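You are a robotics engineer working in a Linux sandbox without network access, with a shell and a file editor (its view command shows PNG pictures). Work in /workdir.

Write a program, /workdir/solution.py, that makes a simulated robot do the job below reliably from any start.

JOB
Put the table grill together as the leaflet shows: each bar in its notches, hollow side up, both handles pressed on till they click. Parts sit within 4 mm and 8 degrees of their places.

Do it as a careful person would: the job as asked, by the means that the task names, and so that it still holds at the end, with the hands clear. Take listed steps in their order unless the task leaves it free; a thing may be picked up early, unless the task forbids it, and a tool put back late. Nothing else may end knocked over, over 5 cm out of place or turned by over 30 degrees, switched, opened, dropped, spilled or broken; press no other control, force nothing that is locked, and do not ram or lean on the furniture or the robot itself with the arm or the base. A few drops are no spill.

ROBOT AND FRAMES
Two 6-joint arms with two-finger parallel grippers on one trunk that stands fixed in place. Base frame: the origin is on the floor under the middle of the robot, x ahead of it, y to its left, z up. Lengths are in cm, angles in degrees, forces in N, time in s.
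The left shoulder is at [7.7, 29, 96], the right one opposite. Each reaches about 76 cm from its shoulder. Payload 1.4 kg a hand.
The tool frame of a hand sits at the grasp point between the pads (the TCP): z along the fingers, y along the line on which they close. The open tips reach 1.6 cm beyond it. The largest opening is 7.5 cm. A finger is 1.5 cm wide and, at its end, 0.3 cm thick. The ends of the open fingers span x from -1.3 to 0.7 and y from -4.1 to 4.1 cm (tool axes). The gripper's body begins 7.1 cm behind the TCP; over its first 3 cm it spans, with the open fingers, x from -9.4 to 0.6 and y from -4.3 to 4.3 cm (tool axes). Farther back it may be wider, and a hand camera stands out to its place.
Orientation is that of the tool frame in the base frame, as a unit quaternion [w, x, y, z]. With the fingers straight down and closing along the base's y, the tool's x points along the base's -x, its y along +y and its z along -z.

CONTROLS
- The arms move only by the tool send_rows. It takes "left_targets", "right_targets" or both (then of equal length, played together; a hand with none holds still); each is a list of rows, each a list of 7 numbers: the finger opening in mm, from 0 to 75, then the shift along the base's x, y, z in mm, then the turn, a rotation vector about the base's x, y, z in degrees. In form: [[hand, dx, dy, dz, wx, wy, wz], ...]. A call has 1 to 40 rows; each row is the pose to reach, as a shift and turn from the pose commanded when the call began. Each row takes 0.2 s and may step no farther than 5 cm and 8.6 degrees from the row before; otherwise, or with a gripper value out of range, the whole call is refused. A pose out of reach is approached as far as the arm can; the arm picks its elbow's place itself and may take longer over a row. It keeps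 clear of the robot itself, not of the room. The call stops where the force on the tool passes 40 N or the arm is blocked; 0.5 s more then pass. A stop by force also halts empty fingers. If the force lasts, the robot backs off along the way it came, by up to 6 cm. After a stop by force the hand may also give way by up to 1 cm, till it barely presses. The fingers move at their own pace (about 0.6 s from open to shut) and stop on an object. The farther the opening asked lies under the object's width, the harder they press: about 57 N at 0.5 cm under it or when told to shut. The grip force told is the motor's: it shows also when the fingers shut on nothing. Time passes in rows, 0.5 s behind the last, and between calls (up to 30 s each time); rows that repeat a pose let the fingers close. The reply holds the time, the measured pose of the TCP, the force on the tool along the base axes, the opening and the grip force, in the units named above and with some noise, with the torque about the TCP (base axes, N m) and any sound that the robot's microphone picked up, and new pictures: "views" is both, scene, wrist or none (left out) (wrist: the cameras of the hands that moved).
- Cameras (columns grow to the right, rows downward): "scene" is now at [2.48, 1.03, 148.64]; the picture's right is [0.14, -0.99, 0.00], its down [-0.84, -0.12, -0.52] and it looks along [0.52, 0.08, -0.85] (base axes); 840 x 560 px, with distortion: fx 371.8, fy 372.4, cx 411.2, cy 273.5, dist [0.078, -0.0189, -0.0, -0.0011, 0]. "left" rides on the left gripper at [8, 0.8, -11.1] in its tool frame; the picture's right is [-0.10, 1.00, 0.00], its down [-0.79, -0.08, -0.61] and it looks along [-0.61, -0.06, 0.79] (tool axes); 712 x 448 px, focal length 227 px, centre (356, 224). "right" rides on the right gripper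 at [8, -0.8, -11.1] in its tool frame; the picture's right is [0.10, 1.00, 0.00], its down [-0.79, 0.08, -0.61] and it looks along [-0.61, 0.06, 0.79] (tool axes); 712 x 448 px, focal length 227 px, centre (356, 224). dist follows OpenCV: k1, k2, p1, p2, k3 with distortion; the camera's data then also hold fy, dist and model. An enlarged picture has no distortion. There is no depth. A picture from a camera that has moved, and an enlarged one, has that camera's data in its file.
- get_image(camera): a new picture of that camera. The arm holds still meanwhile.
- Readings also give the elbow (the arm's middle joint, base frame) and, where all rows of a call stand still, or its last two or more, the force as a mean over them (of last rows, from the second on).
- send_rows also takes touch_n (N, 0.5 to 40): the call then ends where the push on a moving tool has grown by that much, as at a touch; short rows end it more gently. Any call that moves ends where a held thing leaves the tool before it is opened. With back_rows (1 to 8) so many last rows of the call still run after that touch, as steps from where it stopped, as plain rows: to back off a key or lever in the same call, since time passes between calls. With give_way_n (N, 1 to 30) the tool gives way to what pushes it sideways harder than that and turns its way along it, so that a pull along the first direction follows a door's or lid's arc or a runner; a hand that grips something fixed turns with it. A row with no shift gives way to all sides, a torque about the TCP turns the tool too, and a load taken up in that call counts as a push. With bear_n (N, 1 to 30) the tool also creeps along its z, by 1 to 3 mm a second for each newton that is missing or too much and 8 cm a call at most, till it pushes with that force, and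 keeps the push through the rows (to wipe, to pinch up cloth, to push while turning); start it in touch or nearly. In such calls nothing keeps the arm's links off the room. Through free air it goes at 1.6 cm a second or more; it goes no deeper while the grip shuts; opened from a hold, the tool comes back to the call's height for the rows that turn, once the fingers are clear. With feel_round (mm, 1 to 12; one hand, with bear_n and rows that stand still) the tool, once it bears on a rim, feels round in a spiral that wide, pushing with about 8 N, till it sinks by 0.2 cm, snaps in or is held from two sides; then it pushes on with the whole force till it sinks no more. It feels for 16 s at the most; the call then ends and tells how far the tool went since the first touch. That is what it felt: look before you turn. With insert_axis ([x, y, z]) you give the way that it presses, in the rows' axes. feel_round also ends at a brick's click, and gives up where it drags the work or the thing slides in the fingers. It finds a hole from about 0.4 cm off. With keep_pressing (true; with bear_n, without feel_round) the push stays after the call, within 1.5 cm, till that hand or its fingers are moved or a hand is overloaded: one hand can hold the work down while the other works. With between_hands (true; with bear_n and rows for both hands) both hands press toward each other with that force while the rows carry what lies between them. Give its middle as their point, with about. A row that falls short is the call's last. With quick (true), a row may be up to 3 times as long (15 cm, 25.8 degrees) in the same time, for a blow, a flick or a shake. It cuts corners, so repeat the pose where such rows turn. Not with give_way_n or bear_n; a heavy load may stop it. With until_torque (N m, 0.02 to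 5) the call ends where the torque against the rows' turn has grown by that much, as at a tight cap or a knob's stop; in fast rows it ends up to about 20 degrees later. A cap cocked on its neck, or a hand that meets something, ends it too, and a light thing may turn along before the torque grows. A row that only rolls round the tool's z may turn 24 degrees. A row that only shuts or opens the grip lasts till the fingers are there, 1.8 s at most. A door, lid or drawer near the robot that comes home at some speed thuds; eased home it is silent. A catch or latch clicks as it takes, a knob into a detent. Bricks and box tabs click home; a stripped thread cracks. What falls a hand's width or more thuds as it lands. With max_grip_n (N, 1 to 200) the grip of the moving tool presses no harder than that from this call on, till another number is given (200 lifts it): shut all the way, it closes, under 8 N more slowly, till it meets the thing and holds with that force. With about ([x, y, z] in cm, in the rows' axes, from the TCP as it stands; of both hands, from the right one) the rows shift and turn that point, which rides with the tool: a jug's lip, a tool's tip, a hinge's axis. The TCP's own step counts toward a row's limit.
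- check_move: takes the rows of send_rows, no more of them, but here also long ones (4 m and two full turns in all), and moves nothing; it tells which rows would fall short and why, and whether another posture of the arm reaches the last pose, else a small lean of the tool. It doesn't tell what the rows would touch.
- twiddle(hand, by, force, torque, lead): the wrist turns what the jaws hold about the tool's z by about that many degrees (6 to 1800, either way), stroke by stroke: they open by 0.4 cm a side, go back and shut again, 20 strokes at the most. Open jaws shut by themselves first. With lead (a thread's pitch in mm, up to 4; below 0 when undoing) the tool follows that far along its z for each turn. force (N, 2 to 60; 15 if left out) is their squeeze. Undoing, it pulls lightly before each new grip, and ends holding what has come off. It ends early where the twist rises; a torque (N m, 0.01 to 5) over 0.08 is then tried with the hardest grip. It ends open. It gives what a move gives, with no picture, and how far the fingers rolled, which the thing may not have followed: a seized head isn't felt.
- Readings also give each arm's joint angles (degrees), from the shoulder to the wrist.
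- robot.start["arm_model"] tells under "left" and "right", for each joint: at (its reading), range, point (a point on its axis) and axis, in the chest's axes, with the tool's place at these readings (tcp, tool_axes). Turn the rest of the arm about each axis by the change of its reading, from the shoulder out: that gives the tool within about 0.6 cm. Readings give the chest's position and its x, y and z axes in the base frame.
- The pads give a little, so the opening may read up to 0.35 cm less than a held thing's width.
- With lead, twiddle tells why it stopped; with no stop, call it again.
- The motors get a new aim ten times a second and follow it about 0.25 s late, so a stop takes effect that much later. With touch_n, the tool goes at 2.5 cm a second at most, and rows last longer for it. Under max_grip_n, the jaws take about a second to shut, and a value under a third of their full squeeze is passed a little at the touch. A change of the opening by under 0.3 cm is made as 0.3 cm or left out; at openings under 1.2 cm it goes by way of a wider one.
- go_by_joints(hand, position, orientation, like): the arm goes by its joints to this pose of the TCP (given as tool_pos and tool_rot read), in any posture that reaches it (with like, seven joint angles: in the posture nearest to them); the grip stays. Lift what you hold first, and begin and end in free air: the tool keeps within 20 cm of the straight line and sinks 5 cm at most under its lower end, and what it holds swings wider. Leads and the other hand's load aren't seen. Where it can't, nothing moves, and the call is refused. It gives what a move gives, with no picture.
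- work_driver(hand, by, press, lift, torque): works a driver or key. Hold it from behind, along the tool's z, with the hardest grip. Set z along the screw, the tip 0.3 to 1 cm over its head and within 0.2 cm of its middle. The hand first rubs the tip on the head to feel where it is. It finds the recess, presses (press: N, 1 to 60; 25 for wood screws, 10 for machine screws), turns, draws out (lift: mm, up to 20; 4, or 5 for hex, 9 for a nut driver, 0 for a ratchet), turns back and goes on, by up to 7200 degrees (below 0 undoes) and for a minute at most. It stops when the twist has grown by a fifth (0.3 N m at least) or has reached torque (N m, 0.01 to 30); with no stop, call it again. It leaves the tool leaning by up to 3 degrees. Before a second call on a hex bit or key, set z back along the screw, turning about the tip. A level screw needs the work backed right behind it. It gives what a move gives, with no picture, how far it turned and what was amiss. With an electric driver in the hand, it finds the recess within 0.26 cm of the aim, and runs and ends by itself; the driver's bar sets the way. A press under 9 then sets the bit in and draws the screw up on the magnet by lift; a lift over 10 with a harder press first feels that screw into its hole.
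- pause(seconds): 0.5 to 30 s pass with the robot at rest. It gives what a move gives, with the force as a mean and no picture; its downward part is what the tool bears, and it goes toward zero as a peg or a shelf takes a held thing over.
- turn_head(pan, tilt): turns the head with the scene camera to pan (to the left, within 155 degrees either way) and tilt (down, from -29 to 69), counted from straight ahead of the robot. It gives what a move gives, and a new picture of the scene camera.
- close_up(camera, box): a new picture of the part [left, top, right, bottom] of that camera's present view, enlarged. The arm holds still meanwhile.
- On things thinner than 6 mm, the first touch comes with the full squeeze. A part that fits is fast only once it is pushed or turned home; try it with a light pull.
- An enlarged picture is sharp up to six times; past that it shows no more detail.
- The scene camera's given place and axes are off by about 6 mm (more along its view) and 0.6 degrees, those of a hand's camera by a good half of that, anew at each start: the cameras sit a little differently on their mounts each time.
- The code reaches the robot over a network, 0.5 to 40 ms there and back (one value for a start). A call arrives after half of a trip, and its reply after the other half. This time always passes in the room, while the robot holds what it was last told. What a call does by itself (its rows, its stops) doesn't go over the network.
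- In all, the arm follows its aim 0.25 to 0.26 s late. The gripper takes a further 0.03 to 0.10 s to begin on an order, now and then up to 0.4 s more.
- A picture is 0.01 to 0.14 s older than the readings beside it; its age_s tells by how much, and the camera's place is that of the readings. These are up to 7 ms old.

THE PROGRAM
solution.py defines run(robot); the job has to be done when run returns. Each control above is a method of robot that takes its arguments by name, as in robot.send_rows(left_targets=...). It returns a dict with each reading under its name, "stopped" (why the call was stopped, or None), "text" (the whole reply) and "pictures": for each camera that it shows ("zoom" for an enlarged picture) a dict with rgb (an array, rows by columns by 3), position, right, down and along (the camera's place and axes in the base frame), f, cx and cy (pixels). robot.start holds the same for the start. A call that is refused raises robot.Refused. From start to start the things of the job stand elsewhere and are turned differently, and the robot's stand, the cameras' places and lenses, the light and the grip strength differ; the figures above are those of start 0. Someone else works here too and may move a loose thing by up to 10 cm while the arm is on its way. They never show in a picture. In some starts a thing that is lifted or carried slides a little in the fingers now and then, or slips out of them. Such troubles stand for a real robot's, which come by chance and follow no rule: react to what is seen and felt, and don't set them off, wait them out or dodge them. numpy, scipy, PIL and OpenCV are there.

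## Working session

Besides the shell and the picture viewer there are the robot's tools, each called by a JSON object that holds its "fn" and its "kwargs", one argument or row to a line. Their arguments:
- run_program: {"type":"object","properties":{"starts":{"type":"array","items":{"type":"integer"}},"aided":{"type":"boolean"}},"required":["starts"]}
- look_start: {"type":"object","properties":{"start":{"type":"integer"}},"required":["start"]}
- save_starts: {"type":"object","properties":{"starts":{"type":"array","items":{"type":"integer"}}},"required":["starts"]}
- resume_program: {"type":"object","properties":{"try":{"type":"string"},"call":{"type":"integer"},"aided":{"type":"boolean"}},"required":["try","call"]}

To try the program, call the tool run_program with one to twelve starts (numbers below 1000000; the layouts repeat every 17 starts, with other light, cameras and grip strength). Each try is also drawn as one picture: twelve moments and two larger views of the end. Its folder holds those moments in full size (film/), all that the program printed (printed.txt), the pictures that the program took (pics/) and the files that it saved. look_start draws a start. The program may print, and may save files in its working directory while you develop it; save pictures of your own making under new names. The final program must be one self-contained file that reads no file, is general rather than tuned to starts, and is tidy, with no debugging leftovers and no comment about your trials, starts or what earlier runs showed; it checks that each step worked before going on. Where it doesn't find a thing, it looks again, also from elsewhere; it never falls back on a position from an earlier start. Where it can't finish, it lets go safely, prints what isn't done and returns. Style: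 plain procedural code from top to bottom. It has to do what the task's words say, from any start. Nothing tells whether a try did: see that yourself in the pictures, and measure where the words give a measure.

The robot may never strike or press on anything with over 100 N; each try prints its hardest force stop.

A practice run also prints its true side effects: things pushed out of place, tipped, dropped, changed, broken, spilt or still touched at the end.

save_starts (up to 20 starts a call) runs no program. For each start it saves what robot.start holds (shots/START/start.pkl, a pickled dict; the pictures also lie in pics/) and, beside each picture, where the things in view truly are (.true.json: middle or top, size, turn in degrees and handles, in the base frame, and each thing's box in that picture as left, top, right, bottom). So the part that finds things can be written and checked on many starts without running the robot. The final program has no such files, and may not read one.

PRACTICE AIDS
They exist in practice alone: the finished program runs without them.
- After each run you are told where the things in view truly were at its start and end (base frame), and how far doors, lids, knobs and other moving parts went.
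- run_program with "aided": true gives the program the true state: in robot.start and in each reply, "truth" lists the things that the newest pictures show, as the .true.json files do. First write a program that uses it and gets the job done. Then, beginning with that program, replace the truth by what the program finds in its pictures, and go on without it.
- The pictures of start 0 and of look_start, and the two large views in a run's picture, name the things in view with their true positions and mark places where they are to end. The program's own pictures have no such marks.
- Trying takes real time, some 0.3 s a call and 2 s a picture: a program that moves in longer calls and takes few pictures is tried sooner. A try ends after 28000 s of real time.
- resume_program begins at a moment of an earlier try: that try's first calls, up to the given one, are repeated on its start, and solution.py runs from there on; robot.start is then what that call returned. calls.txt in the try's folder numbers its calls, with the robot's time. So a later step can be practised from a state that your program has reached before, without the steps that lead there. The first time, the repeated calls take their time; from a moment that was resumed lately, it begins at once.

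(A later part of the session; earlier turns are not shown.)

View /workdir/pics/o1.png

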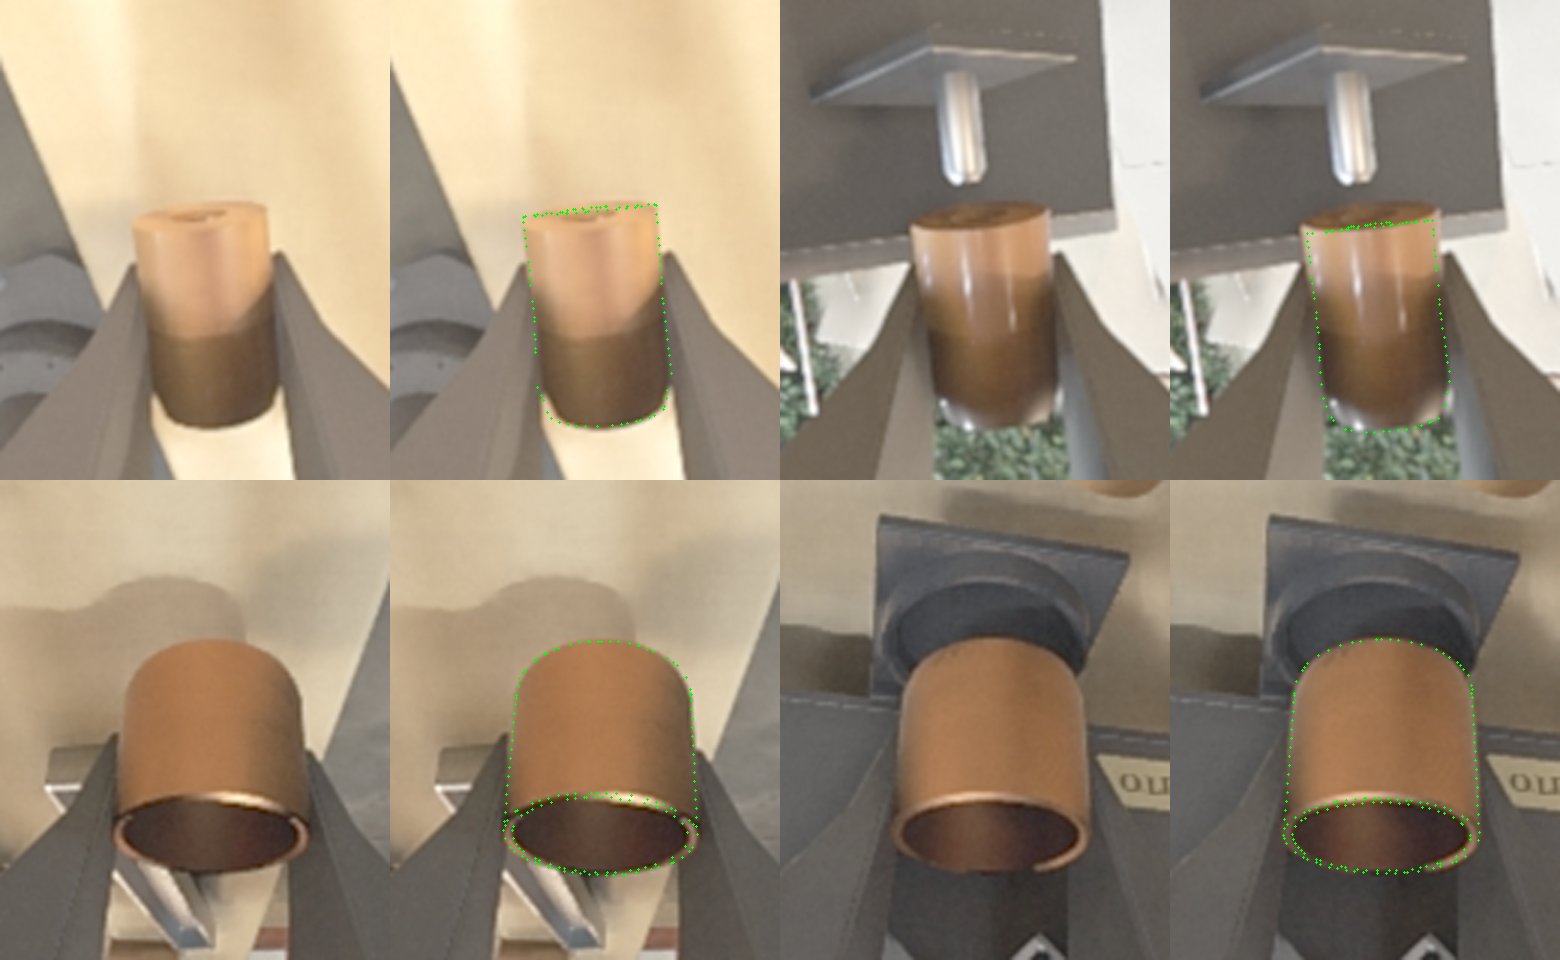

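```bash
cd /workdir; ls; ls src dev; wc -l src/*.py; cat mk.sh; cat src/p1.py src/p2.py
```

```text
__pycache__
dev
mk.sh
pics
runs
shots
solution.py
src
src_old1
src_old2
start0
dev:
a10.py
a4.py
a5.py
a6.py
a7.py
a8.py
a9.py
b1.py
b2.pkl
b2.py
b3.py
b4.py
b5.py
b6.py
b7.py
ba0.py
base.py
base0.py
e1.py
e2.py
e3.py
e4.py
f2.py
f3.py
f4.py
fit1.py
g1.py
g2.py
g3.py
kin.py
lg.sh
m1.py
m2.py
ov.py
plot.py
pm.py
st.pkl
st0.pkl
t1.py
t2.py
t3.py
t4.py
t5.py
t6.py
t7.py
tail.py
truth.py
v.py
worlds.pkl
x_play.py
x_press.py

src:
p1.py
p2.py
p3.py
p4.py
p5.py
p6.py
  207 src/p1.py
  152 src/p2.py
  168 src/p3.py
  292 src/p4.py
  218 src/p5.py
  315 src/p6.py
 1352 total
#!/bin/bash
# usage: mk.sh [extra python lines]
cd /workdir; for f in src/p?.py; do cat $f; echo; echo; done | cat -s > /tmp/a.py; python - <<'P'
import glob
open('/workdir/solution.py','w').write('\n\n\n'.join(open(f).read().strip('\n') for f in sorted(glob.glob('/workdir/src/p?.py')))+'\n')
P
if [ "$1" != final ]; then cat dev/tail.py >> solution.py; echo -e "$1" >> solution.py; fi
python -m py_compile solution.py && wc -l solution.py
"""Assembles the table grill: ash pan, coal grate, grease cup, gutter, six bars, two handles.

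The head camera finds the parts. The hand cameras match edge models of them to
guide each grasp and each placing. Lengths are in cm, angles in degrees, and a
pose is a 4 x 4 matrix in the base frame.
"""
import functools
import itertools

import cv2
import numpy as np
from numpy.linalg import inv, norm
from scipy.spatial import ConvexHull
from scipy.spatial.transform import Rotation

TABLE = 74.0
RANDOM = np.random.default_rng(0)


class Trouble(Exception):
    """A step did not go as planned."""


# ---------------------------------------------------------------- poses

def pose(place=(0, 0, 0), turn=(0, 0, 0)):
    matrix = np.eye(4)
    matrix[:3, :3] = Rotation.from_rotvec(np.radians(turn)).as_matrix()
    matrix[:3, 3] = place
    return matrix


def flat(x, y, z, yaw=0.0):
    return pose((x, y, z), (0, 0, yaw))


def yaw_of(matrix):
    return np.degrees(np.arctan2(matrix[1, 0], matrix[0, 0]))


def moved(matrix, step):
    """The pose shifted by step[:3] and turned about its own origin by step[3:]."""
    result = pose(turn=step[3:] if len(step) > 3 else (0, 0, 0)) @ matrix
    result[:3, 3] = matrix[:3, 3] + step[:3]
    return result


def step_between(start, end):
    turn = Rotation.from_matrix(end[:3, :3] @ start[:3, :3].T).as_rotvec()
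    return np.r_[end[:3, 3] - start[:3, 3], np.degrees(turn)]


def apply(matrix, points):
    return points @ matrix[:3, :3].T + matrix[:3, 3]


# ---------------------------------------------------------------- shapes, as lists of convex solids

def box(xs, ys, zs):
    return np.array(list(itertools.product(xs, ys, zs)), float)


def prism(xs, outline):
    return np.array([(x, y, z) for x in xs for y, z in outline], float)


def rod(x, y, profile, sides=24):
    angles = np.arange(sides) * 2 * np.pi / sides
    return np.array([(x + r * np.cos(a), y + r * np.sin(a), z) for r, z in profile for a in angles])


def ring(x, y, radii, zs, sides=24, arc=(0, 360)):
    """Pieces of a round wall; each overlaps the next, so that the outside counts as smooth."""
    angles = np.radians(arc[0] + np.arange(sides + 2) * (arc[1] - arc[0]) / sides)
    return [np.array([(x + r * np.cos(a), y + r * np.sin(a), z)
                      for r, count in zip(radii, (2, 3)) for z in zs for a in angles[i:i + count]])
            for i in range(sides)]


def tray(half_x, half_y, height, wall, corner):
    x, y = half_x - corner, half_y - corner
    solids = [box((-x, x), (-half_y, half_y), (0, .2)), box((-half_x, half_x), (-y, y), (0, .2))]
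    for k in (1, -1):
        solids += [box((k * (half_x - wall), k * half_x), (-y, y), (0, height)),
                   box((-x, x), (k * (half_y - wall), k * half_y), (0, height))]
    for i, (cx, cy) in enumerate([(x, y), (-x, y), (-x, -y), (x, -y)]):
        solids += ring(cx, cy, (corner - wall, corner), (0, height), 4, (90 * i, 90 * i + 90))
    return solids


NOTCHES = (np.arange(6) - 2.5) * 3.6
RIM = 10.5


def grill_shape():
    """The origin is on the table under the middle of the body; the cup holder points to -x."""
    solids = [box((-7.9, 7.9), (-11.2, 11.2), (3.5, 3.9)), box((-12.8, -7.9), (-2.6, 2.6), (2.6, 3.0)),
              box((-7.95, -7.8), (3.4, 9.03), (4.5, 5.9))] + ring(-10.3, 0, (2.2, 2.38), (3.0, 3.7))
    for k in (1, -1):
        wall = (k * 7.52, k * 7.9)
        solids += [box((-7.9, 7.9), (k * 10.82, k * 11.2), (3.5, RIM)),
                   box(wall, (-11.2, 11.2), (3.5, 9.42)),
                   box((-7.52, 7.52), (k * 9.0, k * 10.82), (3.9, 6.3)),
                   box((k * 6.05, k * 7.4), (-4.9, 4.9), (3.9, 4.7)),
                   box((-1.7, 1.7), (k * 11.2, k * 16), (7.0, 7.4)),
                   rod(0, k * 14.33, [(.4, 7.4), (.4, 9.2), (.25, 9.4)], 16),
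                   box((-11.1, -7.9), (k * 9.02, k * 11.1), (6.8, 7.12)),
                   box((-11.1, -10.83), (k * 9.02, k * 11.1), (6.8, 7.94)),
                   box((-11.1, -7.9), (k * 10.78, k * 11.1), (6.8, 7.94))]
        solids += [prism(wall, [(y, 9.42), (y + 1.08, RIM), (y + 2.52, RIM), (y + 3.6, 9.42)])
                   for y in NOTCHES[:-1]]
        for j in (1, -1):
            solids += [prism(wall, [(j * 9, 9.42), (j * 10.08, RIM), (j * 11.2, RIM), (j * 11.2, 9.42)]),
                       rod(j * 6.2, k * 9.5, [(.8, 0), (.8, .4)], 16),
                       box((j * 5.6, j * 6.8), (k * 8.9, k * 10.1), (.4, 3.5))]
    return solids


def grate_shape():
    return ([box((k * 6.1, k * 7.1), (-10.4, 10.4), (0, .33)) for k in (1, -1)]
            + [box((-6.1, 6.1), (y - .4, y + .4), (0, .33)) for y in range(-10, 11, 2)]
            + [box((-.41, .41), (-2.38, 2.38), (.33, 2.3))])


def bar_shape():
    solids = []
    for k in (1, -1):
        solids += [prism((-9.5, 9.5), [(k * .82, 2.12), (k * 1.025, 2.12), (k * 1.025, 1.31), (k * .82, 1.45)]),
                   prism((-9.5, 9.5), [(k * 1.025, 1.31), (k * .82, 1.45), (0, .7), (0, .34)])]
        solids += [prism((j * 6.95, j * 7.26), [(0, 0), (k * 1.025, 0), (k * 1.025, 1.31), (0, .34)]) for j in (1, -1)]
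    return solids


def finger_shapes(opening):
    """Both fingers in the tool frame."""
    tip = [(x, y, z) for x, z in ((.62, 1.42), (-.67, 1.59), (-1.15, .6)) for y in (0, .2)]
    middle = box((.62, -3.07), (0, .84), (-1.7,))
    root = box((.62, -5.6), (0, 2.48), (-5.4,))
    return [(solid + (0, opening / 2 + .06, 0)) * (1, k, 1)
            for k in (1, -1) for solid in (np.vstack([tip, middle]), np.vstack([middle, root]))]


def depth(shape, points):
    """How far each point lies outside the shape; negative inside."""
    planes = shape['planes']
    return np.maximum.reduceat(points @ planes[:, :3].T + planes[:, 3], shape['starts'], 1).min(1)


def make_shape(solids, spacing=.5):
    """Bounding planes of the solids, and short pieces of those edges that show from outside."""
    planes, starts, rows = [], [], []
    for corners in solids:
        hull = ConvexHull(corners)
        faces = hull.equations
        starts.append(len(planes))
        planes += list(faces[np.unique(faces.round(4), axis=0, return_index=True)[1]])
        for face, (triangle, neighbours) in enumerate(zip(hull.simplices, hull.neighbors)):
            for k, other in enumerate(neighbours):
                if other > face and faces[face, :3] @ faces[other, :3] < .9999:
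                    a, b = corners[np.delete(triangle, k)]
                    count = max(1, round(norm(b - a) / spacing))
                    rows += [np.r_[a + (b - a) * (i + .5) / count, (b - a) / count, faces[face, :3], faces[other, :3]]
                             for i in range(count)]
    rows = np.array(sorted(rows, key=lambda row: -row[6:9] @ row[9:]))
    rows = rows[np.unique(rows[:, :3].round(2), axis=0, return_index=True)[1]]
    shape = {'solids': solids, 'planes': np.array(planes), 'starts': np.array(starts)}
    points, along, normal, normal2 = np.split(rows, 4, axis=1)
    across = np.cross(along, normal) / norm(along, axis=1)[:, None]
    filled = sum(depth(shape, points + .03 * (np.cos(a) * normal + np.sin(a) * across)) < 1e-6
                 for a in (np.arange(24) + .5) * np.pi / 12)
    smooth = (normal * normal2).sum(1) > .9
    keep = np.where(smooth, filled <= 12, (abs(filled - 12) > 1) & (filled < 24))
    shape.update(points=points[keep], along=along[keep], normal=normal[keep], normal2=normal2[keep],
                 smooth=smooth[keep], radius=norm(points, axis=1).max())
    return shape


# A handle has its origin at its middle and its bore towards -z; all others at their underside.
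SHAPES = {
    'grill': make_shape(grill_shape()),
    'pan': make_shape(tray(5.75, 8.7, 1.8, .14, .65) + [box((-.27, .27), (-2.5, 2.5), (.2, 2.15))]),
    'grate': make_shape(grate_shape()),
    'cup': make_shape(ring(0, 0, (1.8, 1.97), (0, 3.5)) + [rod(0, 0, [(1.97, 0), (1.97, .2)])], .3),
    'gutter': make_shape(tray(1.2, 10.5, 1.6, .11, .3), .4),
    'bar': make_shape(bar_shape(), .4),
    'handle': make_shape([rod(0, 0, [(1.4, -2.3), (1.4, -.2)]), rod(0, 0, [(.5, -2.35), (.5, -2.2)], 12),
                          rod(0, 0, [(1.4, -.2), (1.49, 1.3), (1.3, 2.02), (.01, 2.3)])], .25),
}
COUNTS = {'grill': 1, 'pan': 1, 'grate': 1, 'cup': 1, 'gutter': 1, 'bar': 6, 'handle': 2}
WEIGHTS = {'pan': 2.1, 'grate': 5.0, 'cup': .4, 'gutter': .5, 'bar': 1.2, 'handle': .2}  # in N
ROUND = ('cup', 'handle')


def ends_of(kind):
    """The shape of a long part with only the edges at its two ends."""
    shape = SHAPES[kind]
    keep = abs(shape['points']).max(1) > shape['points'].max() - .15
    return {**shape, **{key: shape[key][keep] for key in ('points', 'along', 'normal', 'normal2', 'smooth')}}


def resting(kind, x, y, yaw):
    """The pose of a part that lies on the table; a handle has its dome towards yaw."""
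    if kind == 'handle':
        return flat(x, y, TABLE + 1.45, yaw) @ pose(turn=(0, 88.5, 0))
    return flat(x, y, TABLE, yaw)


# ---------------------------------------------------------------- matching edge models to pictures

def make_view(picture):
    """The camera's data, the log picture and maps of edge strength for eight directions."""
    camera = pose(picture['position'])
    axes = np.column_stack([picture['right'], picture['down'], picture['along']])
    camera[:3, :3] = Rotation.from_matrix(axes).as_matrix()
    image = cv2.GaussianBlur(np.log(np.float32(picture['rgb']) + 20), (0, 0), .8)
    noise = 3 * np.median(norm(image[::3, 1:] - image[::3, :-1], axis=2))
    return {'pose': camera, 'image': image, 'noise': noise, 'f': picture['f'],
            'centre': np.array([picture['cx'], picture['cy']]) - .5,
            'size': np.array(image.shape[1::-1]), 'edges': {}}


def edge_maps(view, blur):
    if not view['edges']:
        dx, dy = (cv2.Sobel(view['image'], -1, k, 1 - k) / 8 for k in (1, 0))
        xx, yy, xy = (dx * dx).sum(2), (dy * dy).sum(2), (dx * dy).sum(2)
        angle = np.arctan2(2 * xy, xx - yy)
        strength = (xx + yy) / (xx + yy + view['noise'] ** 2 + .03 ** 2)
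        view['edges'][0] = [strength * np.exp(4 * np.cos(angle - np.float32(k * np.pi / 4)) - 4)
                            for k in range(8)]
    if blur not in view['edges']:
        view['edges'][blur] = np.sqrt([cv2.GaussianBlur(m, (0, 0), blur) for m in view['edges'][0]])
    return view['edges'][blur]


def project(view, points):
    local = apply(inv(view['pose']), points)
    return view['centre'] + view['f'] * local[..., :2] / np.maximum(local[..., 2:], .5)


def hidden(shape, place, eye, points):
    """Which points the shape at this place hides from the eye."""
    eye, points = apply(inv(place), eye), apply(inv(place), points)
    rays = points - eye
    nearest = np.clip(-(rays @ eye) / (rays * rays).sum(1), 0, 1)
    near = norm(eye + nearest[:, None] * rays, axis=1) < shape['radius']
    planes = shape['planes']
    slope = rays[near] @ planes[:, :3].T
    with np.errstate(all='ignore'):
        crossing = -(planes[:, :3] @ eye + planes[:, 3] + .03) / slope
    enter = np.maximum.reduceat(np.where(slope < 0, crossing, -np.inf), shape['starts'], 1)
    leave = np.minimum.reduceat(np.where(slope > 0, crossing, np.inf), shape['starts'], 1)
    near[near] = (np.maximum(enter, 0) < np.minimum(leave, 1)).any(1)
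    return near


def visible_edges(view, bodies, screens=(), outline_only=False):
    """Points, three pixels apart, and directions of the edges seen on bodies, given as (shape, pose)."""
    eye, found = view['pose'][:3, 3], []
    for shape, place in bodies:
        sight = apply(inv(place), eye) - shape['points']
        outline = ((sight * shape['normal']).sum(1) > 0) != ((sight * shape['normal2']).sum(1) > 0)
        keep = outline if outline_only else outline | ~shape['smooth']
        found.append(np.hstack([apply(place, shape['points'][keep]), shape['along'][keep] @ place[:3, :3].T]))
    edges = np.vstack(found)
    edges = edges[(edges[:, :3] - eye) @ view['pose'][:3, 2] > 2]
    ends = np.r_[0, np.cumsum(norm(project(view, edges[:, :3] + edges[:, 3:] / 2)
                                   - project(view, edges[:, :3] - edges[:, 3:] / 2), axis=1))]
    piece, part = np.divmod(np.interp(np.arange(0, ends[-1], 3), ends, np.arange(len(ends))), 1)
    edges = edges[piece.astype(int)]
    edges[:, :3] += (part[:, None] - .5) * edges[:, 3:]
    pixels = project(view, edges[:, :3])
    edges = edges[((pixels > 3) & (pixels < view['size'] - 4)).all(1)]
    for shape, place in [*screens, *bodies]:
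        edges = edges[~hidden(shape, place, eye, edges[:, :3])]
    return edges


def linearise(view, edges, frame):
    """Pixels and normals of edges given in a frame, and how the pixels follow a step of that frame."""
    points = apply(frame, edges[:, :3])
    pixels = project(view, points)
    tangent = project(view, points + .01 * edges[:, 3:] @ frame[:3, :3].T) - pixels
    normal = tangent[:, ::-1] * (1, -1) / (norm(tangent, axis=1)[:, None] + 1e-9)
    shift = np.stack([project(view, points + .01 * axis) - pixels for axis in np.eye(3)], 2) / .01
    spin = np.radians(np.cross((points - frame[:3, 3])[:, None], shift))
    return pixels, normal, np.concatenate([shift, spin], 2)


def edge_peaks(view, pixels, normal, reach):
    """Offsets and weights of the picture's edges along each normal."""
    offsets = np.arange(-reach - 1, reach + 1.01, .5)
    line = pixels[:, None] + offsets[:, None] * normal[:, None]
    profile = 0
    for side in (-1.5, 0, 1.5):
        at = np.float32(line + side * normal[:, None, ::-1] * (1, -1))
        profile += cv2.remap(view['image'], at, None, cv2.INTER_CUBIC, borderMode=cv2.BORDER_REPLICATE) / 3
    slope = norm(profile[:, 2:] - profile[:, :-2], axis=2)
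    before, middle, after = slope[:, :-2], slope[:, 1:-1], slope[:, 2:]
    peak = (middle > before) & (middle >= after) & (middle > view['noise'])
    offsets = offsets[2:-2] + .25 * (before - after) / np.minimum(before - 2 * middle + after, -1e-9)
    return np.where(peak, offsets, 0), np.where(peak, middle ** 2 / (middle ** 2 + .01), 0)


def search(view, edges, frame, spread):
    """A rough match by a narrowing random search; spread holds the likely error of each coordinate."""
    edges = edges[RANDOM.permutation(len(edges))[:250]]
    pixels, normal, slopes = linearise(view, edges, frame)
    direction = np.round(np.arctan2(normal[:, 1], normal[:, 0]) * 8 / np.pi).astype(int) % 8
    slopes = np.float32(slopes * spread).transpose(1, 2, 0)
    scale = np.sqrt((slopes ** 2).mean((0, 2)))
    tries = RANDOM.normal(size=(2500, 6)).astype(np.float32)
    for blur in (6, 6, 3, 3, 1.5, 1.5):
        u, v = (np.clip(pixels[:, k] + tries @ slopes[k] + .5, 0, view['size'][k] - 1).astype(int) for k in (0, 1))
        score = edge_maps(view, blur)[direction, v, u].mean(1) - .002 * (tries ** 2).sum(1)
        best = tries[np.argsort(-score)[:60]]
        jitter = RANDOM.normal(size=(900, 6)) * np.minimum(.7 * blur / (scale + 1e-9), .5)
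        tries = np.float32(np.vstack([best, np.repeat(best, 15, 0) + jitter]))
    return moved(frame, best[0] * spread)


def refine(view, edges, frame, prior, spread, widths):
    """Gauss-Newton match with soft choice among edges; gives the frame and the share that matched."""
    for width in widths:
        pixels, normal, slopes = linearise(view, edges, frame)
        slopes = (slopes * normal[:, :, None]).sum(1) * spread
        offsets, strengths = edge_peaks(view, pixels, normal, int(3 * width + 1))
        start, step = step_between(prior, frame) / spread, np.zeros(6)
        for _ in range(4):
            weights = strengths * np.exp(-.5 * ((offsets - (slopes @ step)[:, None]) / width) ** 2)
            total = weights.sum(1)
            wanted = (weights * offsets).sum(1) / (total + 1e-9)
            weighted = slopes.T * total / (total + .15)
            step = np.linalg.solve(weighted @ slopes + 2 * np.eye(6), weighted @ wanted - 2 * start)
        frame = moved(frame, step * spread)
    return frame, np.mean(total / (total + .15))


def fit(view, bodies, frame, spread, screens=(), rough=True, outline_only=False):
    """Moves the bodies as one, with the frame, to where the picture shows them.

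    Gives the frame's new pose and the share of the edges that matched."""
    spread, prior, score = np.array(spread, float) + 1e-4, frame, 0.0
    for stage in range(0 if rough else 1, 3):
        change = frame @ inv(prior)
        edges = visible_edges(view, [(shape, change @ place) for shape, place in bodies], screens, outline_only)
        if len(edges) < 20:
            return prior, 0.0
        edges = np.hstack([apply(inv(frame), edges[:, :3]), edges[:, 3:] @ frame[:3, :3]])
        if stage == 0:
            frame = search(view, edges, frame, spread)
        else:
            frame, score = refine(view, edges, frame, prior, spread, (2.5, 1.8) if stage == 1 else (1.2, .9, .8))
    return frame, score


def fit_part(view, kind, place, spread, screens=(), rough=True):
    return fit(view, [(SHAPES[kind], place)], place, spread, screens, rough)
```

```bash
cd /workdir; cat src/p3.py src/p4.py
```

```text
# ---------------------------------------------------------------- the survey by the head camera

CELL = .25
GRID = np.stack(np.meshgrid(np.arange(22, 94, CELL), np.arange(-60, 66, CELL), indexing='ij'), 2)
ON_TABLE = (.6, .6, .06, .3, .3, 5)


def grid_at(height):
    return np.dstack([GRID, np.full(GRID.shape[:2], TABLE + height)])


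def top_view(view, layer, height):
    """A layer of the picture as seen from above, true for things at this height over the table."""
    pixels = np.float32(project(view, grid_at(height)))
    return cv2.remap(layer, pixels, None, cv2.INTER_LINEAR, borderMode=cv2.BORDER_REPLICATE)


def enlarged(robot, whole, corners):
    """An enlarged picture of the head camera that covers these points."""
    pixels = project(whole, corners)
    low, high = np.maximum(pixels.min(0), 0), np.minimum(pixels.max(0), whole['size'])
    return robot.close_up(camera='scene', box=[int(v) for v in (*low, *high)])['pictures']['zoom']


def stitched(tiles):
    """Joins enlarged pictures that were taken from one place."""
    f = max(tile['f'] for tile in tiles)
    corners = np.array([(np.array([u, v]) - (tile['cx'], tile['cy'])) * f / tile['f']
                        for tile in tiles for u, v in ((0, 0), tile['rgb'].shape[1::-1])])
    centre, size = -corners.min(0), np.ptp(corners, axis=0).astype(int)
    total, weights = 0, 1e-6
    for tile in tiles:
        scale = f / tile['f']
        shift = centre - .5 - scale * (np.array([tile['cx'], tile['cy']]) - .5)
        ramp = np.minimum(np.arange(tile['rgb'].shape[1]), np.arange(tile['rgb'].shape[1])[::-1]) + 1.
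        layers = np.float32(np.dstack([tile['rgb'], np.ones(tile['rgb'].shape[:2])]) * ramp[:, None])
        layers = cv2.warpAffine(layers, np.column_stack([scale * np.eye(2), shift]), tuple(size), flags=cv2.INTER_CUBIC)
        total, weights = total + layers[..., :3], weights + np.maximum(layers[..., 3:], 0)
    return dict(tiles[0], rgb=np.clip(total / weights, 0, 255), f=f, cx=centre[0], cy=centre[1])


def colour_layers(view):
    """How much each pixel looks like steel, copper or black paint, judged against the table's wood."""
    image = view['image']
    warmth, light = image[..., 0] - image[..., 2], image[..., 1]
    warmth, light = (layer - np.median(top_view(view, layer, 0)[40:170, 110:390]) for layer in (warmth, light))
    steel, copper = np.clip(-warmth / .15 - .3, 0, 1), np.clip(warmth / .15 - .6, 0, 1)
    black = steel * np.clip(-light / .3 - .7, 0, 1)
    odd = np.maximum(steel, copper) > .8
    wood = cv2.erode(np.uint8(top_view(view, np.float32(~odd & (light > -.3)), 0) > .5), np.ones((5, 5), np.uint8))
    labels, stats = cv2.connectedComponentsWithStats(wood)[1:3]
    large = (wood > 0) & (stats[labels, cv2.CC_STAT_AREA] > stats[1:, cv2.CC_STAT_AREA].max() / 10)
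    return {'grill': black, 'pan': steel, 'grate': steel, 'gutter': steel, 'bar': steel,
            'cup': copper, 'handle': copper, 'odd': odd, 'dim': light < -.12,
            'table': silhouette(wood.shape[::-1], [np.argwhere(large)[:, ::-1]])}


def silhouette(size, outlines):
    mask = np.zeros(size[::-1], np.uint8)
    for pixels in outlines:
        cv2.fillConvexPoly(mask, cv2.convexHull(np.int32(pixels * 8)), 1, shift=3)
    return mask


def covered(view, kind, place):
    return silhouette(view['size'], [project(view, apply(place, solid)) for solid in SHAPES[kind]['solids']])


def contrast_mask(mask, width):
    """Weights that take the mean inside the mask less the mean of a band around it."""
    band = cv2.dilate(mask, np.ones((2 * width + 1,) * 2, np.uint8)) - mask
    return np.float32(mask / max(mask.sum(), 1) - band / max(band.sum(), 1))


def guesses(view, kind, layers):
    """Poses on the table where the colours suit this kind of part, best first."""
    height, eye = (6 if kind == 'grill' else 1.3), view['pose'][:3, 3]
    top = top_view(view, layers[kind], height)
    half = int((SHAPES[kind]['radius'] + 3) / CELL)
    yaws = {'grill': range(-40, 41, 5), 'cup': [0], 'handle': range(0, 180, 20)}.get(kind, range(0, 180, 4))
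    scores = []
    for yaw in yaws:
        rays = [apply(resting(kind, 55, 0, yaw), solid) - eye for solid in SHAPES[kind]['solids']]
        shadows = [eye + ray * (TABLE + height - eye[2]) / ray[:, 2:] - (55, 0, 0) for ray in rays]
        mask = silhouette((2 * half + 1,) * 2, [shadow[:, 1::-1] / CELL + half for shadow in shadows])
        scores.append(cv2.filter2D(top, -1, contrast_mask(mask, 4)))
    best, which = np.max(scores, 0) * layers['table'] * (GRID[..., 0] < 88), np.argmax(scores, 0)
    found = []
    while best.max() > .25 and len(found) < COUNTS[kind] + (4 if kind in ('bar', 'gutter') else 2):
        cell = np.unravel_index(best.argmax(), best.shape)
        found.append(resting(kind, *GRID[cell], yaws[which[cell]]))
        outline = (apply(found[-1], np.vstack(SHAPES[kind]['solids']))[:, :2] - GRID[0, 0]) / CELL
        best[cv2.dilate(silhouette(best.shape[::-1], [outline[:, ::-1]]), np.ones((7, 7), np.uint8)) > 0] = 0
    return found


def obstacle_points(view, layers, things):
    """Points on whatever else stands on the table: columns that are unlike bare wood from foot to top."""
    known = sum(covered(view, thing['kind'], thing['pose']) for thing in things)
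    unknown = cv2.dilate(known, np.ones((7, 7), np.uint8)) == 0
    tops = cv2.morphologyEx(np.float32(layers['odd'] & unknown), cv2.MORPH_OPEN, np.ones((7, 7), np.uint8))
    sides = np.float32((layers['odd'] | layers['dim']) & unknown)
    standing, heights = layers['table'] > 0, np.zeros(GRID.shape[:2])
    for height in np.arange(0, 8.1, .5):
        standing &= top_view(view, sides, height) > .5
        heights[standing & (top_view(view, tops, height) > .5)] = height
    heights, cells = cv2.dilate(heights, np.ones((3, 3), np.uint8))[::3, ::3], GRID[::3, ::3]
    return np.vstack([np.column_stack([cells[heights > drop], TABLE + heights[heights > drop] - drop])
                      for drop in np.arange(0, 8, 1.5)])


def new_thing(kind, place):
    return {'kind': kind, 'pose': place, 'slot': None}


def bodies_of(things):
    return [(SHAPES[thing['kind']], thing['pose']) for thing in things]


def assembly(world):
    """The grill and the parts that sit in it."""
    return [thing for thing in world['things'] if thing['kind'] == 'grill' or thing['slot'] is not None]


def head_view(robot, world, pan):
    """One large picture of the table, with the camera's pose trued up on the grill, and the grill's pose."""
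    world['head'] = make_view(robot.turn_head(pan=pan, tilt=55)['pictures']['scene'])
    view = make_view(stitched([enlarged(robot, world['head'], box((24, 95), ys, (TABLE,)))
                               for ys in ((0, 66), (-60, 8))]))
    known, bodies = world['things'][0]['pose'], bodies_of(assembly(world))
    fits = [fit(view, [(shape, guess @ inv(known) @ place) for shape, place in bodies], guess, (1, 1, 1.2, .8, .8, 3))
            for guess in [known, *guesses(view, 'grill', colour_layers(view))]]
    seen, score = max(fits, key=lambda item: item[1])
    if score < .5:
        raise Trouble('the grill is not to be seen')
    grill = resting('grill', *seen[:2, 3], yaw_of(seen))
    view['pose'] = grill @ inv(seen) @ view['pose']
    return view, grill


def overlap(kind, place, other):
    """Whether a part at this place would share its room with another thing."""
    points = apply(inv(other['pose']) @ place, SHAPES[kind]['points'])
    corners = np.vstack(SHAPES[other['kind']]['solids'])
    return ((points > corners.min(0) - .2) & (points < corners.max(0) + .2)).all(1).mean() > .3


def find_on_table(view, layers, things):
    """Adds the parts that are still missing from things, as far as they lie on the table."""
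    screens = bodies_of(things)
    candidates = []
    for kind in missing(things):
        for guess in guesses(view, kind, layers):
            turns = (0, 180) if kind == 'handle' else (0,)
            place, score = max((fit_part(view, kind, moved(guess, (0, 0, 0, 0, 0, turn)), ON_TABLE, screens)
                                for turn in turns), key=lambda item: item[1])
            colour = (contrast_mask(covered(view, kind, place), 6) * layers[kind]).sum()
            if score > .52 and score + colour > 1.13:
                candidates.append((score + colour, kind, place))
    for _, kind, place in sorted(candidates, key=lambda item: -item[0]):
        if kind in missing(things) and not any(overlap(kind, place, other) for other in things[1:]):
            things.append(new_thing(kind, place))


def missing(things):
    return [kind for kind, count in COUNTS.items() if sum(thing['kind'] == kind for thing in things) < count]


# ---------------------------------------------------------------- the arms

UPPER, FORE, WRIST, HAND, OFFSET, BEND = 26.4, 25.22, 7.38, 16.65, 4.4, 13.76
LOW = np.array([-148, -88, 2, -88, 2, -118.])
HIGH = np.array([173, 118, 175, 88, 178, 118.])
PARKED = np.array([-65, 10, 85, 70, 90, 0.])
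STIFFNESS = np.array([80, 80, 80, 10, 10, 10.])  # in N m per radian
PLAY = np.array([.18, .1, .04, .05, .05, .05])  # how far a link can be to either side of its motor
FRICTION = np.array([.6, .4, .85, .85, .72, .7])  # how far a moving link trails its command
LOAD_FRICTION = np.array([0, 3.5, .5, .4, .65, 0])  # how that grows with the joint's give under load
SCATTER = np.array([.08, .15, .25, .2, .12, .12])  # how much it differs from move to move
TOLERANCE = np.array([.05, .05, .2, .9, .9, .45])
MISREADING = np.array([.7, 1.2, 1.2, 2, 2, 2.5, .8, .8, .6])  # likely error of each joint and of the arm's place


def tool(place, yaw, tilt, lean=0):
    """Fingers down and closing across the yaw, then tilted forward about their closing line."""
    return flat(*place, yaw) @ pose(turn=(lean, 0, 0)) @ pose(turn=(0, 180 - tilt, 0))


def forward(side, joints):
    pitch = joints[1] + joints[2] + joints[3]
    links = np.radians([joints[1], joints[1] + joints[2] - BEND, pitch])
    lengths = (UPPER, FORE, WRIST)
    return (flat(6, 30 * side, 96, -side * joints[0])
            @ pose((2 + np.sin(links) @ lengths, 0, np.cos(links) @ lengths), (0, pitch, 0))
            @ pose(turn=(side * (90 - joints[4]), 0, 0)) @ pose(turn=(0, 0, -side * joints[5]))
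            @ pose((OFFSET, 0, HAND)))


def inverse(side, poses):
    """Joint angles for an array of tool poses, and the reach that is to spare."""
    x, y, z, place = np.moveaxis(poses[..., :3, :], -1, 0)
    wrist = place - HAND * z - OFFSET * x - (6, 30 * side, 96)
    bearing = np.arctan2(wrist[..., 1], wrist[..., 0])
    ahead = np.stack([np.cos(bearing), np.sin(bearing), 0 * bearing], -1)
    pitch = np.arctan2((z * ahead).sum(-1), z[..., 2]) % (2 * np.pi)
    out = (wrist * ahead).sum(-1) - 2 - WRIST * np.sin(pitch)
    up = wrist[..., 2] - WRIST * np.cos(pitch)
    elbow = np.arccos(np.clip((out ** 2 + up ** 2 - UPPER ** 2 - FORE ** 2) / (2 * UPPER * FORE), -1, .985))
    shoulder = np.arctan2(out, up) - np.arctan2(FORE * np.sin(elbow), UPPER + FORE * np.cos(elbow))
    axis = np.cos(pitch)[..., None] * ahead - np.sin(pitch)[..., None] * (0, 0, 1)
    joints = [-side * bearing, shoulder, elbow, pitch - shoulder - elbow,
              side * np.arcsin(np.clip(np.cross(ahead, z)[..., 2], -1, 1)),
              side * np.arctan2((axis * y).sum(-1), (axis * x).sum(-1))]
    return np.degrees(np.stack(joints, -1)) + (0, 0, BEND, -BEND, 90, 0), UPPER + FORE - np.hypot(out, up)


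def true_pose(arm, joints=None):
    """Where the tool really is at these motor angles, as far as the hand camera has shown."""
    joints = arm['joints'] if joints is None else joints
    return moved(forward(arm['side'], joints + arm['error'][:6]), arm['error'][6:])


def joints_for(arm, poses):
    poses = np.array(poses)
    poses[..., :3, 3] -= arm['error'][6:]
    joints, spare = inverse(arm['side'], poses)
    return joints - arm['error'][:6], spare


def jacobian(arm, joints, hold=np.eye(4)):
    """How the tool, or a frame that it holds, moves for a degree of each joint."""
    here = true_pose(arm, joints) @ hold
    return np.column_stack([step_between(here, true_pose(arm, joints + .01 * unit) @ hold) / .01 for unit in np.eye(6)])


def give(arm, joints, force):
    """How far each joint yields to a force at the held part, or at the tool."""
    return np.degrees(np.degrees(force @ jacobian(arm, joints, arm['hold'])[:3] / 100) / STIFFNESS)


def new_arm(name, side):
    return {'name': name, 'side': side, 'joints': PARKED, 'error': np.zeros(9), 'doubt': np.diag(MISREADING ** 2),
            'extra': np.zeros((3, 6)), 'opening': 7.5, 'load': None, 'hold': np.eye(4), 'parked': False,
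            'clicked': False}


def take_readings(arm, reply):
    name = arm['name']
    motors = np.delete(reply[name + '_joint angles'], 2)
    miss = reply[name + '_tool_pos'] - forward(arm['side'], motors)[:3, 3]
    arm['motors'] = motors + np.linalg.pinv(jacobian(arm, motors)[:3], .05) @ miss
    arm['joints'] = np.clip(arm['joints'], arm['motors'] - PLAY, arm['motors'] + PLAY)
    arm['gap'] = reply[name + '_opening']


def rows_between(side, start, end):
    """Joint commands that lead from start to end in steps which a row can take."""
    step = step_between(forward(side, start), forward(side, end))
    if norm(step[:3]) < 4.8 and norm(step[3:]) < 6.3:
        return [end]
    return rows_between(side, start, (start + end) / 2) + rows_between(side, (start + end) / 2, end)


def send(robot, arm, commands):
    """Sends joint commands as rows, and notices stops, clicks and a lost load."""
    name, side = arm['name'], arm['side']
    rows = [row for pair in zip([arm['command'], *commands], commands) for row in rows_between(side, *pair)]
    arm['parked'] = False
    while rows:
        batch, rows, origin = rows[:20], rows[20:], forward(side, arm['command'])
        steps = [step_between(origin, forward(side, row)) * (10, 10, 10, 1, 1, 1) for row in batch]
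        targets = [[10. * arm['opening'], *step.tolist()] for step in steps]
        reply = robot.send_rows(views='none', **{name + '_targets': targets})
        take_readings(arm, reply)
        arm['command'] = arm['motors'] if reply['stopped'] else batch[-1]
        arm['clicked'] |= 'snap' in reply['text'] or 'click' in reply['text']
        if arm['load'] and ('left the tool' in reply['text'] or arm['gap'] < arm['grasp']['width'] - .7):
            raise Trouble('the %s slipped out of the fingers' % let_go(arm)['kind'])
        if reply['stopped']:
            raise Trouble('the %s arm %s' % (name, reply['stopped']))


def let_go(arm):
    """Notes that the hand no longer holds its part, and gives that part."""
    thing = arm['load']
    arm.update(load=None, hold=np.eye(4))
    return thing


def weight_of(arm):
    return WEIGHTS[arm['load']['kind']] if arm['load'] else 0


def command_for(arm, joints, heading=np.zeros(6, int)):
    """The command that bears the load at these angles, and overcomes the friction along the heading."""
    soft = give(arm, joints, (0, 0, -1))
    lead = heading * (FRICTION + LOAD_FRICTION * abs(soft)) + arm['extra'][heading, range(6)]
    return joints - (weight_of(arm) + .3) * soft + lead


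def drive(robot, arm, path, free=True):
    """Follows joint angles and then rests; a move through free air teaches how far to lead each joint."""
    path = np.clip([arm['joints'], *path], LOW, HIGH)
    commands, heading = [], np.zeros(6, int)
    for index, joints in enumerate(path):
        change = path[min(index + 2, len(path) - 1)] - joints
        heading = np.where(abs(change) > .01, np.sign(change), heading).astype(int)
        commands.append(command_for(arm, joints, heading))
    resting_command = command_for(arm, path[-1]) + 2.5 * PLAY * heading
    send(robot, arm, commands + [commands[-1]] + [resting_command] * free)
    arm['joints'] = np.clip(path[max(len(path) - 4, 0)], arm['motors'] - PLAY, arm['motors'] + PLAY)
    if free:
        short = np.clip(path[-1] - arm['joints'], -.8, .8) * abs(heading)
        arm['extra'][heading, range(6)] = np.clip(arm['extra'][heading, range(6)] + .5 * short, -1.2, 1.2)


def push_down(robot, arm, force):
    """Leads the joints just so far that the hand pushes straight down with this force, then eases off."""
    idle, newton = command_for(arm, arm['joints']), give(arm, arm['joints'], (0, 0, -1))
    forces = np.linspace(0, weight_of(arm) + force, int(force / 3) + 4)[1:]
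    forces = [*forces, forces[-1], forces[-1], *np.maximum(forces[::-1], weight_of(arm)), weight_of(arm)]
    send(robot, arm, [idle + push * newton for push in forces])


def eased(count):
    return (1 - np.cos(np.pi * np.arange(1, count + 1) / count)) / 2


def travel(robot, arm, *waypoints):
    """Straight lines through the waypoints."""
    ends = []
    for place in (true_pose(arm), *waypoints):
        yaw, lean, pitch = Rotation.from_matrix(place[:3, :3]).as_euler('ZXY', degrees=True)
        bearing = np.degrees(np.arctan2(place[1, 3] - 30 * arm['side'], place[0, 3] - 6))
        ends.append(np.r_[place[:3, 3], bearing + (yaw - bearing + 180) % 360 - 180, 180 - pitch % 360, lean])
    poses = []
    for start, end in zip(ends, ends[1:]):
        count = int(max(norm((end - start)[:3]) / 2.8, norm((end - start)[3:]) / 4)) + 2
        poses += [tool(row[:3], *row[3:]) for row in start + eased(count)[:, None] * (end - start)]
    drive(robot, arm, joints_for(arm, poses)[0])


def carried(arm, joints=None):
    """The pose of the held part, or of the tool if it is empty."""
    return true_pose(arm, joints) @ arm['hold']


def tolerance(arm):
    return TOLERANCE * (1, 1, 1, 1, 1, 20 if arm['load'] and arm['load']['kind'] in ROUND else 1)


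def misfit(arm, goal, joints=None):
    return norm(step_between(carried(arm, joints), goal) / tolerance(arm))


def fine_step(arm, goal):
    """Joint angles for a nearby goal. On the last bit, only joints that gain more than they scatter take part."""
    slopes = jacobian(arm, arm['joints'], arm['hold']) / tolerance(arm)[:, None]
    miss = step_between(carried(arm), goal) / tolerance(arm)
    sizes, choices = norm(slopes, axis=0), []
    scatter = SCATTER * sizes * (1 if norm(goal[:3, 3] - carried(arm)[:3, 3]) < .8 else .4)
    for used in map(np.array, list(itertools.product((0, 1), repeat=6))[1:]):
        gain = np.linalg.solve((slopes * used).T @ (slopes * used) + np.diag((.025 * sizes) ** 2), (slopes * used).T)
        choices.append((miss @ (miss - slopes @ gain @ miss) + used @ scatter ** 2, gain))
    gain = min(choices, key=lambda item: item[0])[1]
    joints = arm['joints'] + gain @ miss
    return joints + gain @ (step_between(carried(arm, joints), goal) / tolerance(arm))


def glide(robot, arm, joints, free=True):
    """One short and slow move."""
    count = int(norm(carried(arm, joints)[:3, 3] - carried(arm)[:3, 3]) / .8) + 1
    drive(robot, arm, arm['joints'] + eased(count)[:, None] * (joints - arm['joints']), free)


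def settle(robot, arm, goal, limit=3.0, rounds=4):
    """Corrects the held part, or the empty tool, towards the goal; tells whether there is no more to gain."""
    for _ in range(rounds):
        joints = fine_step(arm, goal)
        if misfit(arm, goal) ** 2 - misfit(arm, goal, joints) ** 2 < limit ** 2:
            return True
        glide(robot, arm, joints)
    return False


def on_arc(arm, gate, height):
    """The pose about this high over the gate from which the shoulder alone lowers the load through it."""
    slope = jacobian(arm, arm['joints'], arm['hold'])[:, 1]
    return moved(gate, slope / slope[2] * np.clip(carried(arm)[2, 3] - gate[2, 3], height - .1, height + .3))


def sink(robot, arm, level):
    """Lowers the load to this level with the shoulder alone, whose scatter is then along the way."""
    slope = jacobian(arm, arm['joints'], arm['hold'])[2, 1]
    glide(robot, arm, arm['joints'] + np.eye(6)[1] * (level - carried(arm)[2, 3]) / slope, free=False)


def set_fingers(robot, arm, opening):
    arm['opening'] = opening
    send(robot, arm, [command_for(arm, arm['joints'])] * 3)


def go_to_park(robot, arm):
    """Moves by joints to the parking place, which also fixes the commanded pose anew."""
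    place = forward(arm['side'], PARKED)
    x, y, z, w = Rotation.from_matrix(place[:3, :3]).as_quat().tolist()
    take_readings(arm, robot.go_by_joints(hand=arm['name'], position=place[:3, 3].tolist(), orientation=[w, x, y, z]))
    arm.update(command=PARKED, parked=True)


@functools.lru_cache
def hand_shape(opening, with_camera=True):
    """Fingers, body and camera in the tool frame, with a margin round all but the fingers."""
    camera = [apply(pose((8.05, 0, -11.06), (0, -37.7, 0)), box((-1.6, 1.6), (-2.5, 2.5), (-3.4, -.2))),
              box((0, 8), (-2, 2), (-15.5, -12.5))]
    return make_shape(finger_shapes(opening) + [box((-9.7, .9), (-4.6, 4.6), (-20, -6.8))] + camera * with_camera, 2)


def hand_view(robot, arm):
    """A picture of the hand camera, and the parts of the hand that screen it."""
    view, place = make_view(robot.get_image(camera=arm['name'])['pictures'][arm['name']]), true_pose(arm)
    view['pose'] = place @ arm['mount']
    return view, [(hand_shape(round(arm['gap'], 1), False), place)]


def locate(arm, view, screens, things):
    """Matches the known things to a hand picture, and so learns how the arm misreads its pose."""
    if len(visible_edges(view, bodies_of(things), screens)) < 100:
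        return screens
    slopes = np.hstack([jacobian(arm, arm['joints']), np.eye(6)[:, :3]])
    doubt = arm['doubt'] + np.diag((.25 * MISREADING) ** 2)
    spread = np.sqrt(np.diag(slopes @ doubt @ slopes.T))
    camera = view['pose']
    frame, score = fit(view, bodies_of(things), camera, spread, screens)
    if score < .45:
        raise Trouble('the %s hand camera does not show what it should' % arm['name'])
    view['pose'] = camera @ inv(frame) @ camera
    gain = doubt @ slopes.T @ inv(slopes @ doubt @ slopes.T + 1e-6 * np.eye(6))
    for _ in range(3):
        arm['error'] = arm['error'] + gain @ step_between(true_pose(arm), view['pose'] @ inv(arm['mount']))
    arm['doubt'] = doubt - gain @ slopes @ doubt
    return [(shape, view['pose'] @ inv(camera) @ place) for shape, place in screens]


def calibrate(robot, world, arm):
    """Finds the hand camera's place from the outline of the fingers, and the arm's from the table."""
    arm['opening'] = 7.5
    grill = world['things'][0]['pose']
    travel(robot, arm, tool((44, grill[1, 3] / 2 + 12 * arm['side'], TABLE + 22), -10 * arm['side'], 15))
    reply = robot.get_image(camera=arm['name'])
    view, place = make_view(reply['pictures'][arm['name']]), forward(arm['side'], arm['joints'])
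    fingers = make_shape(finger_shapes(arm['gap']), .15)
    body = make_shape([box((-9.4, 1), (-8, 8), (-10, -4.5))], 5)
    frame, score = fit(view, [(fingers, place)], view['pose'], (.3, .3, .3, .2, .2, .2), [(body, place)],
                       outline_only=True)
    arm['mount'] = inv(place) @ view['pose'] @ (inv(frame) @ view['pose'] if score > .5 else np.eye(4))
    view['pose'] = true_pose(arm) @ arm['mount']
    locate(arm, view, [(hand_shape(7.5, False), true_pose(arm))], world['things'])
```

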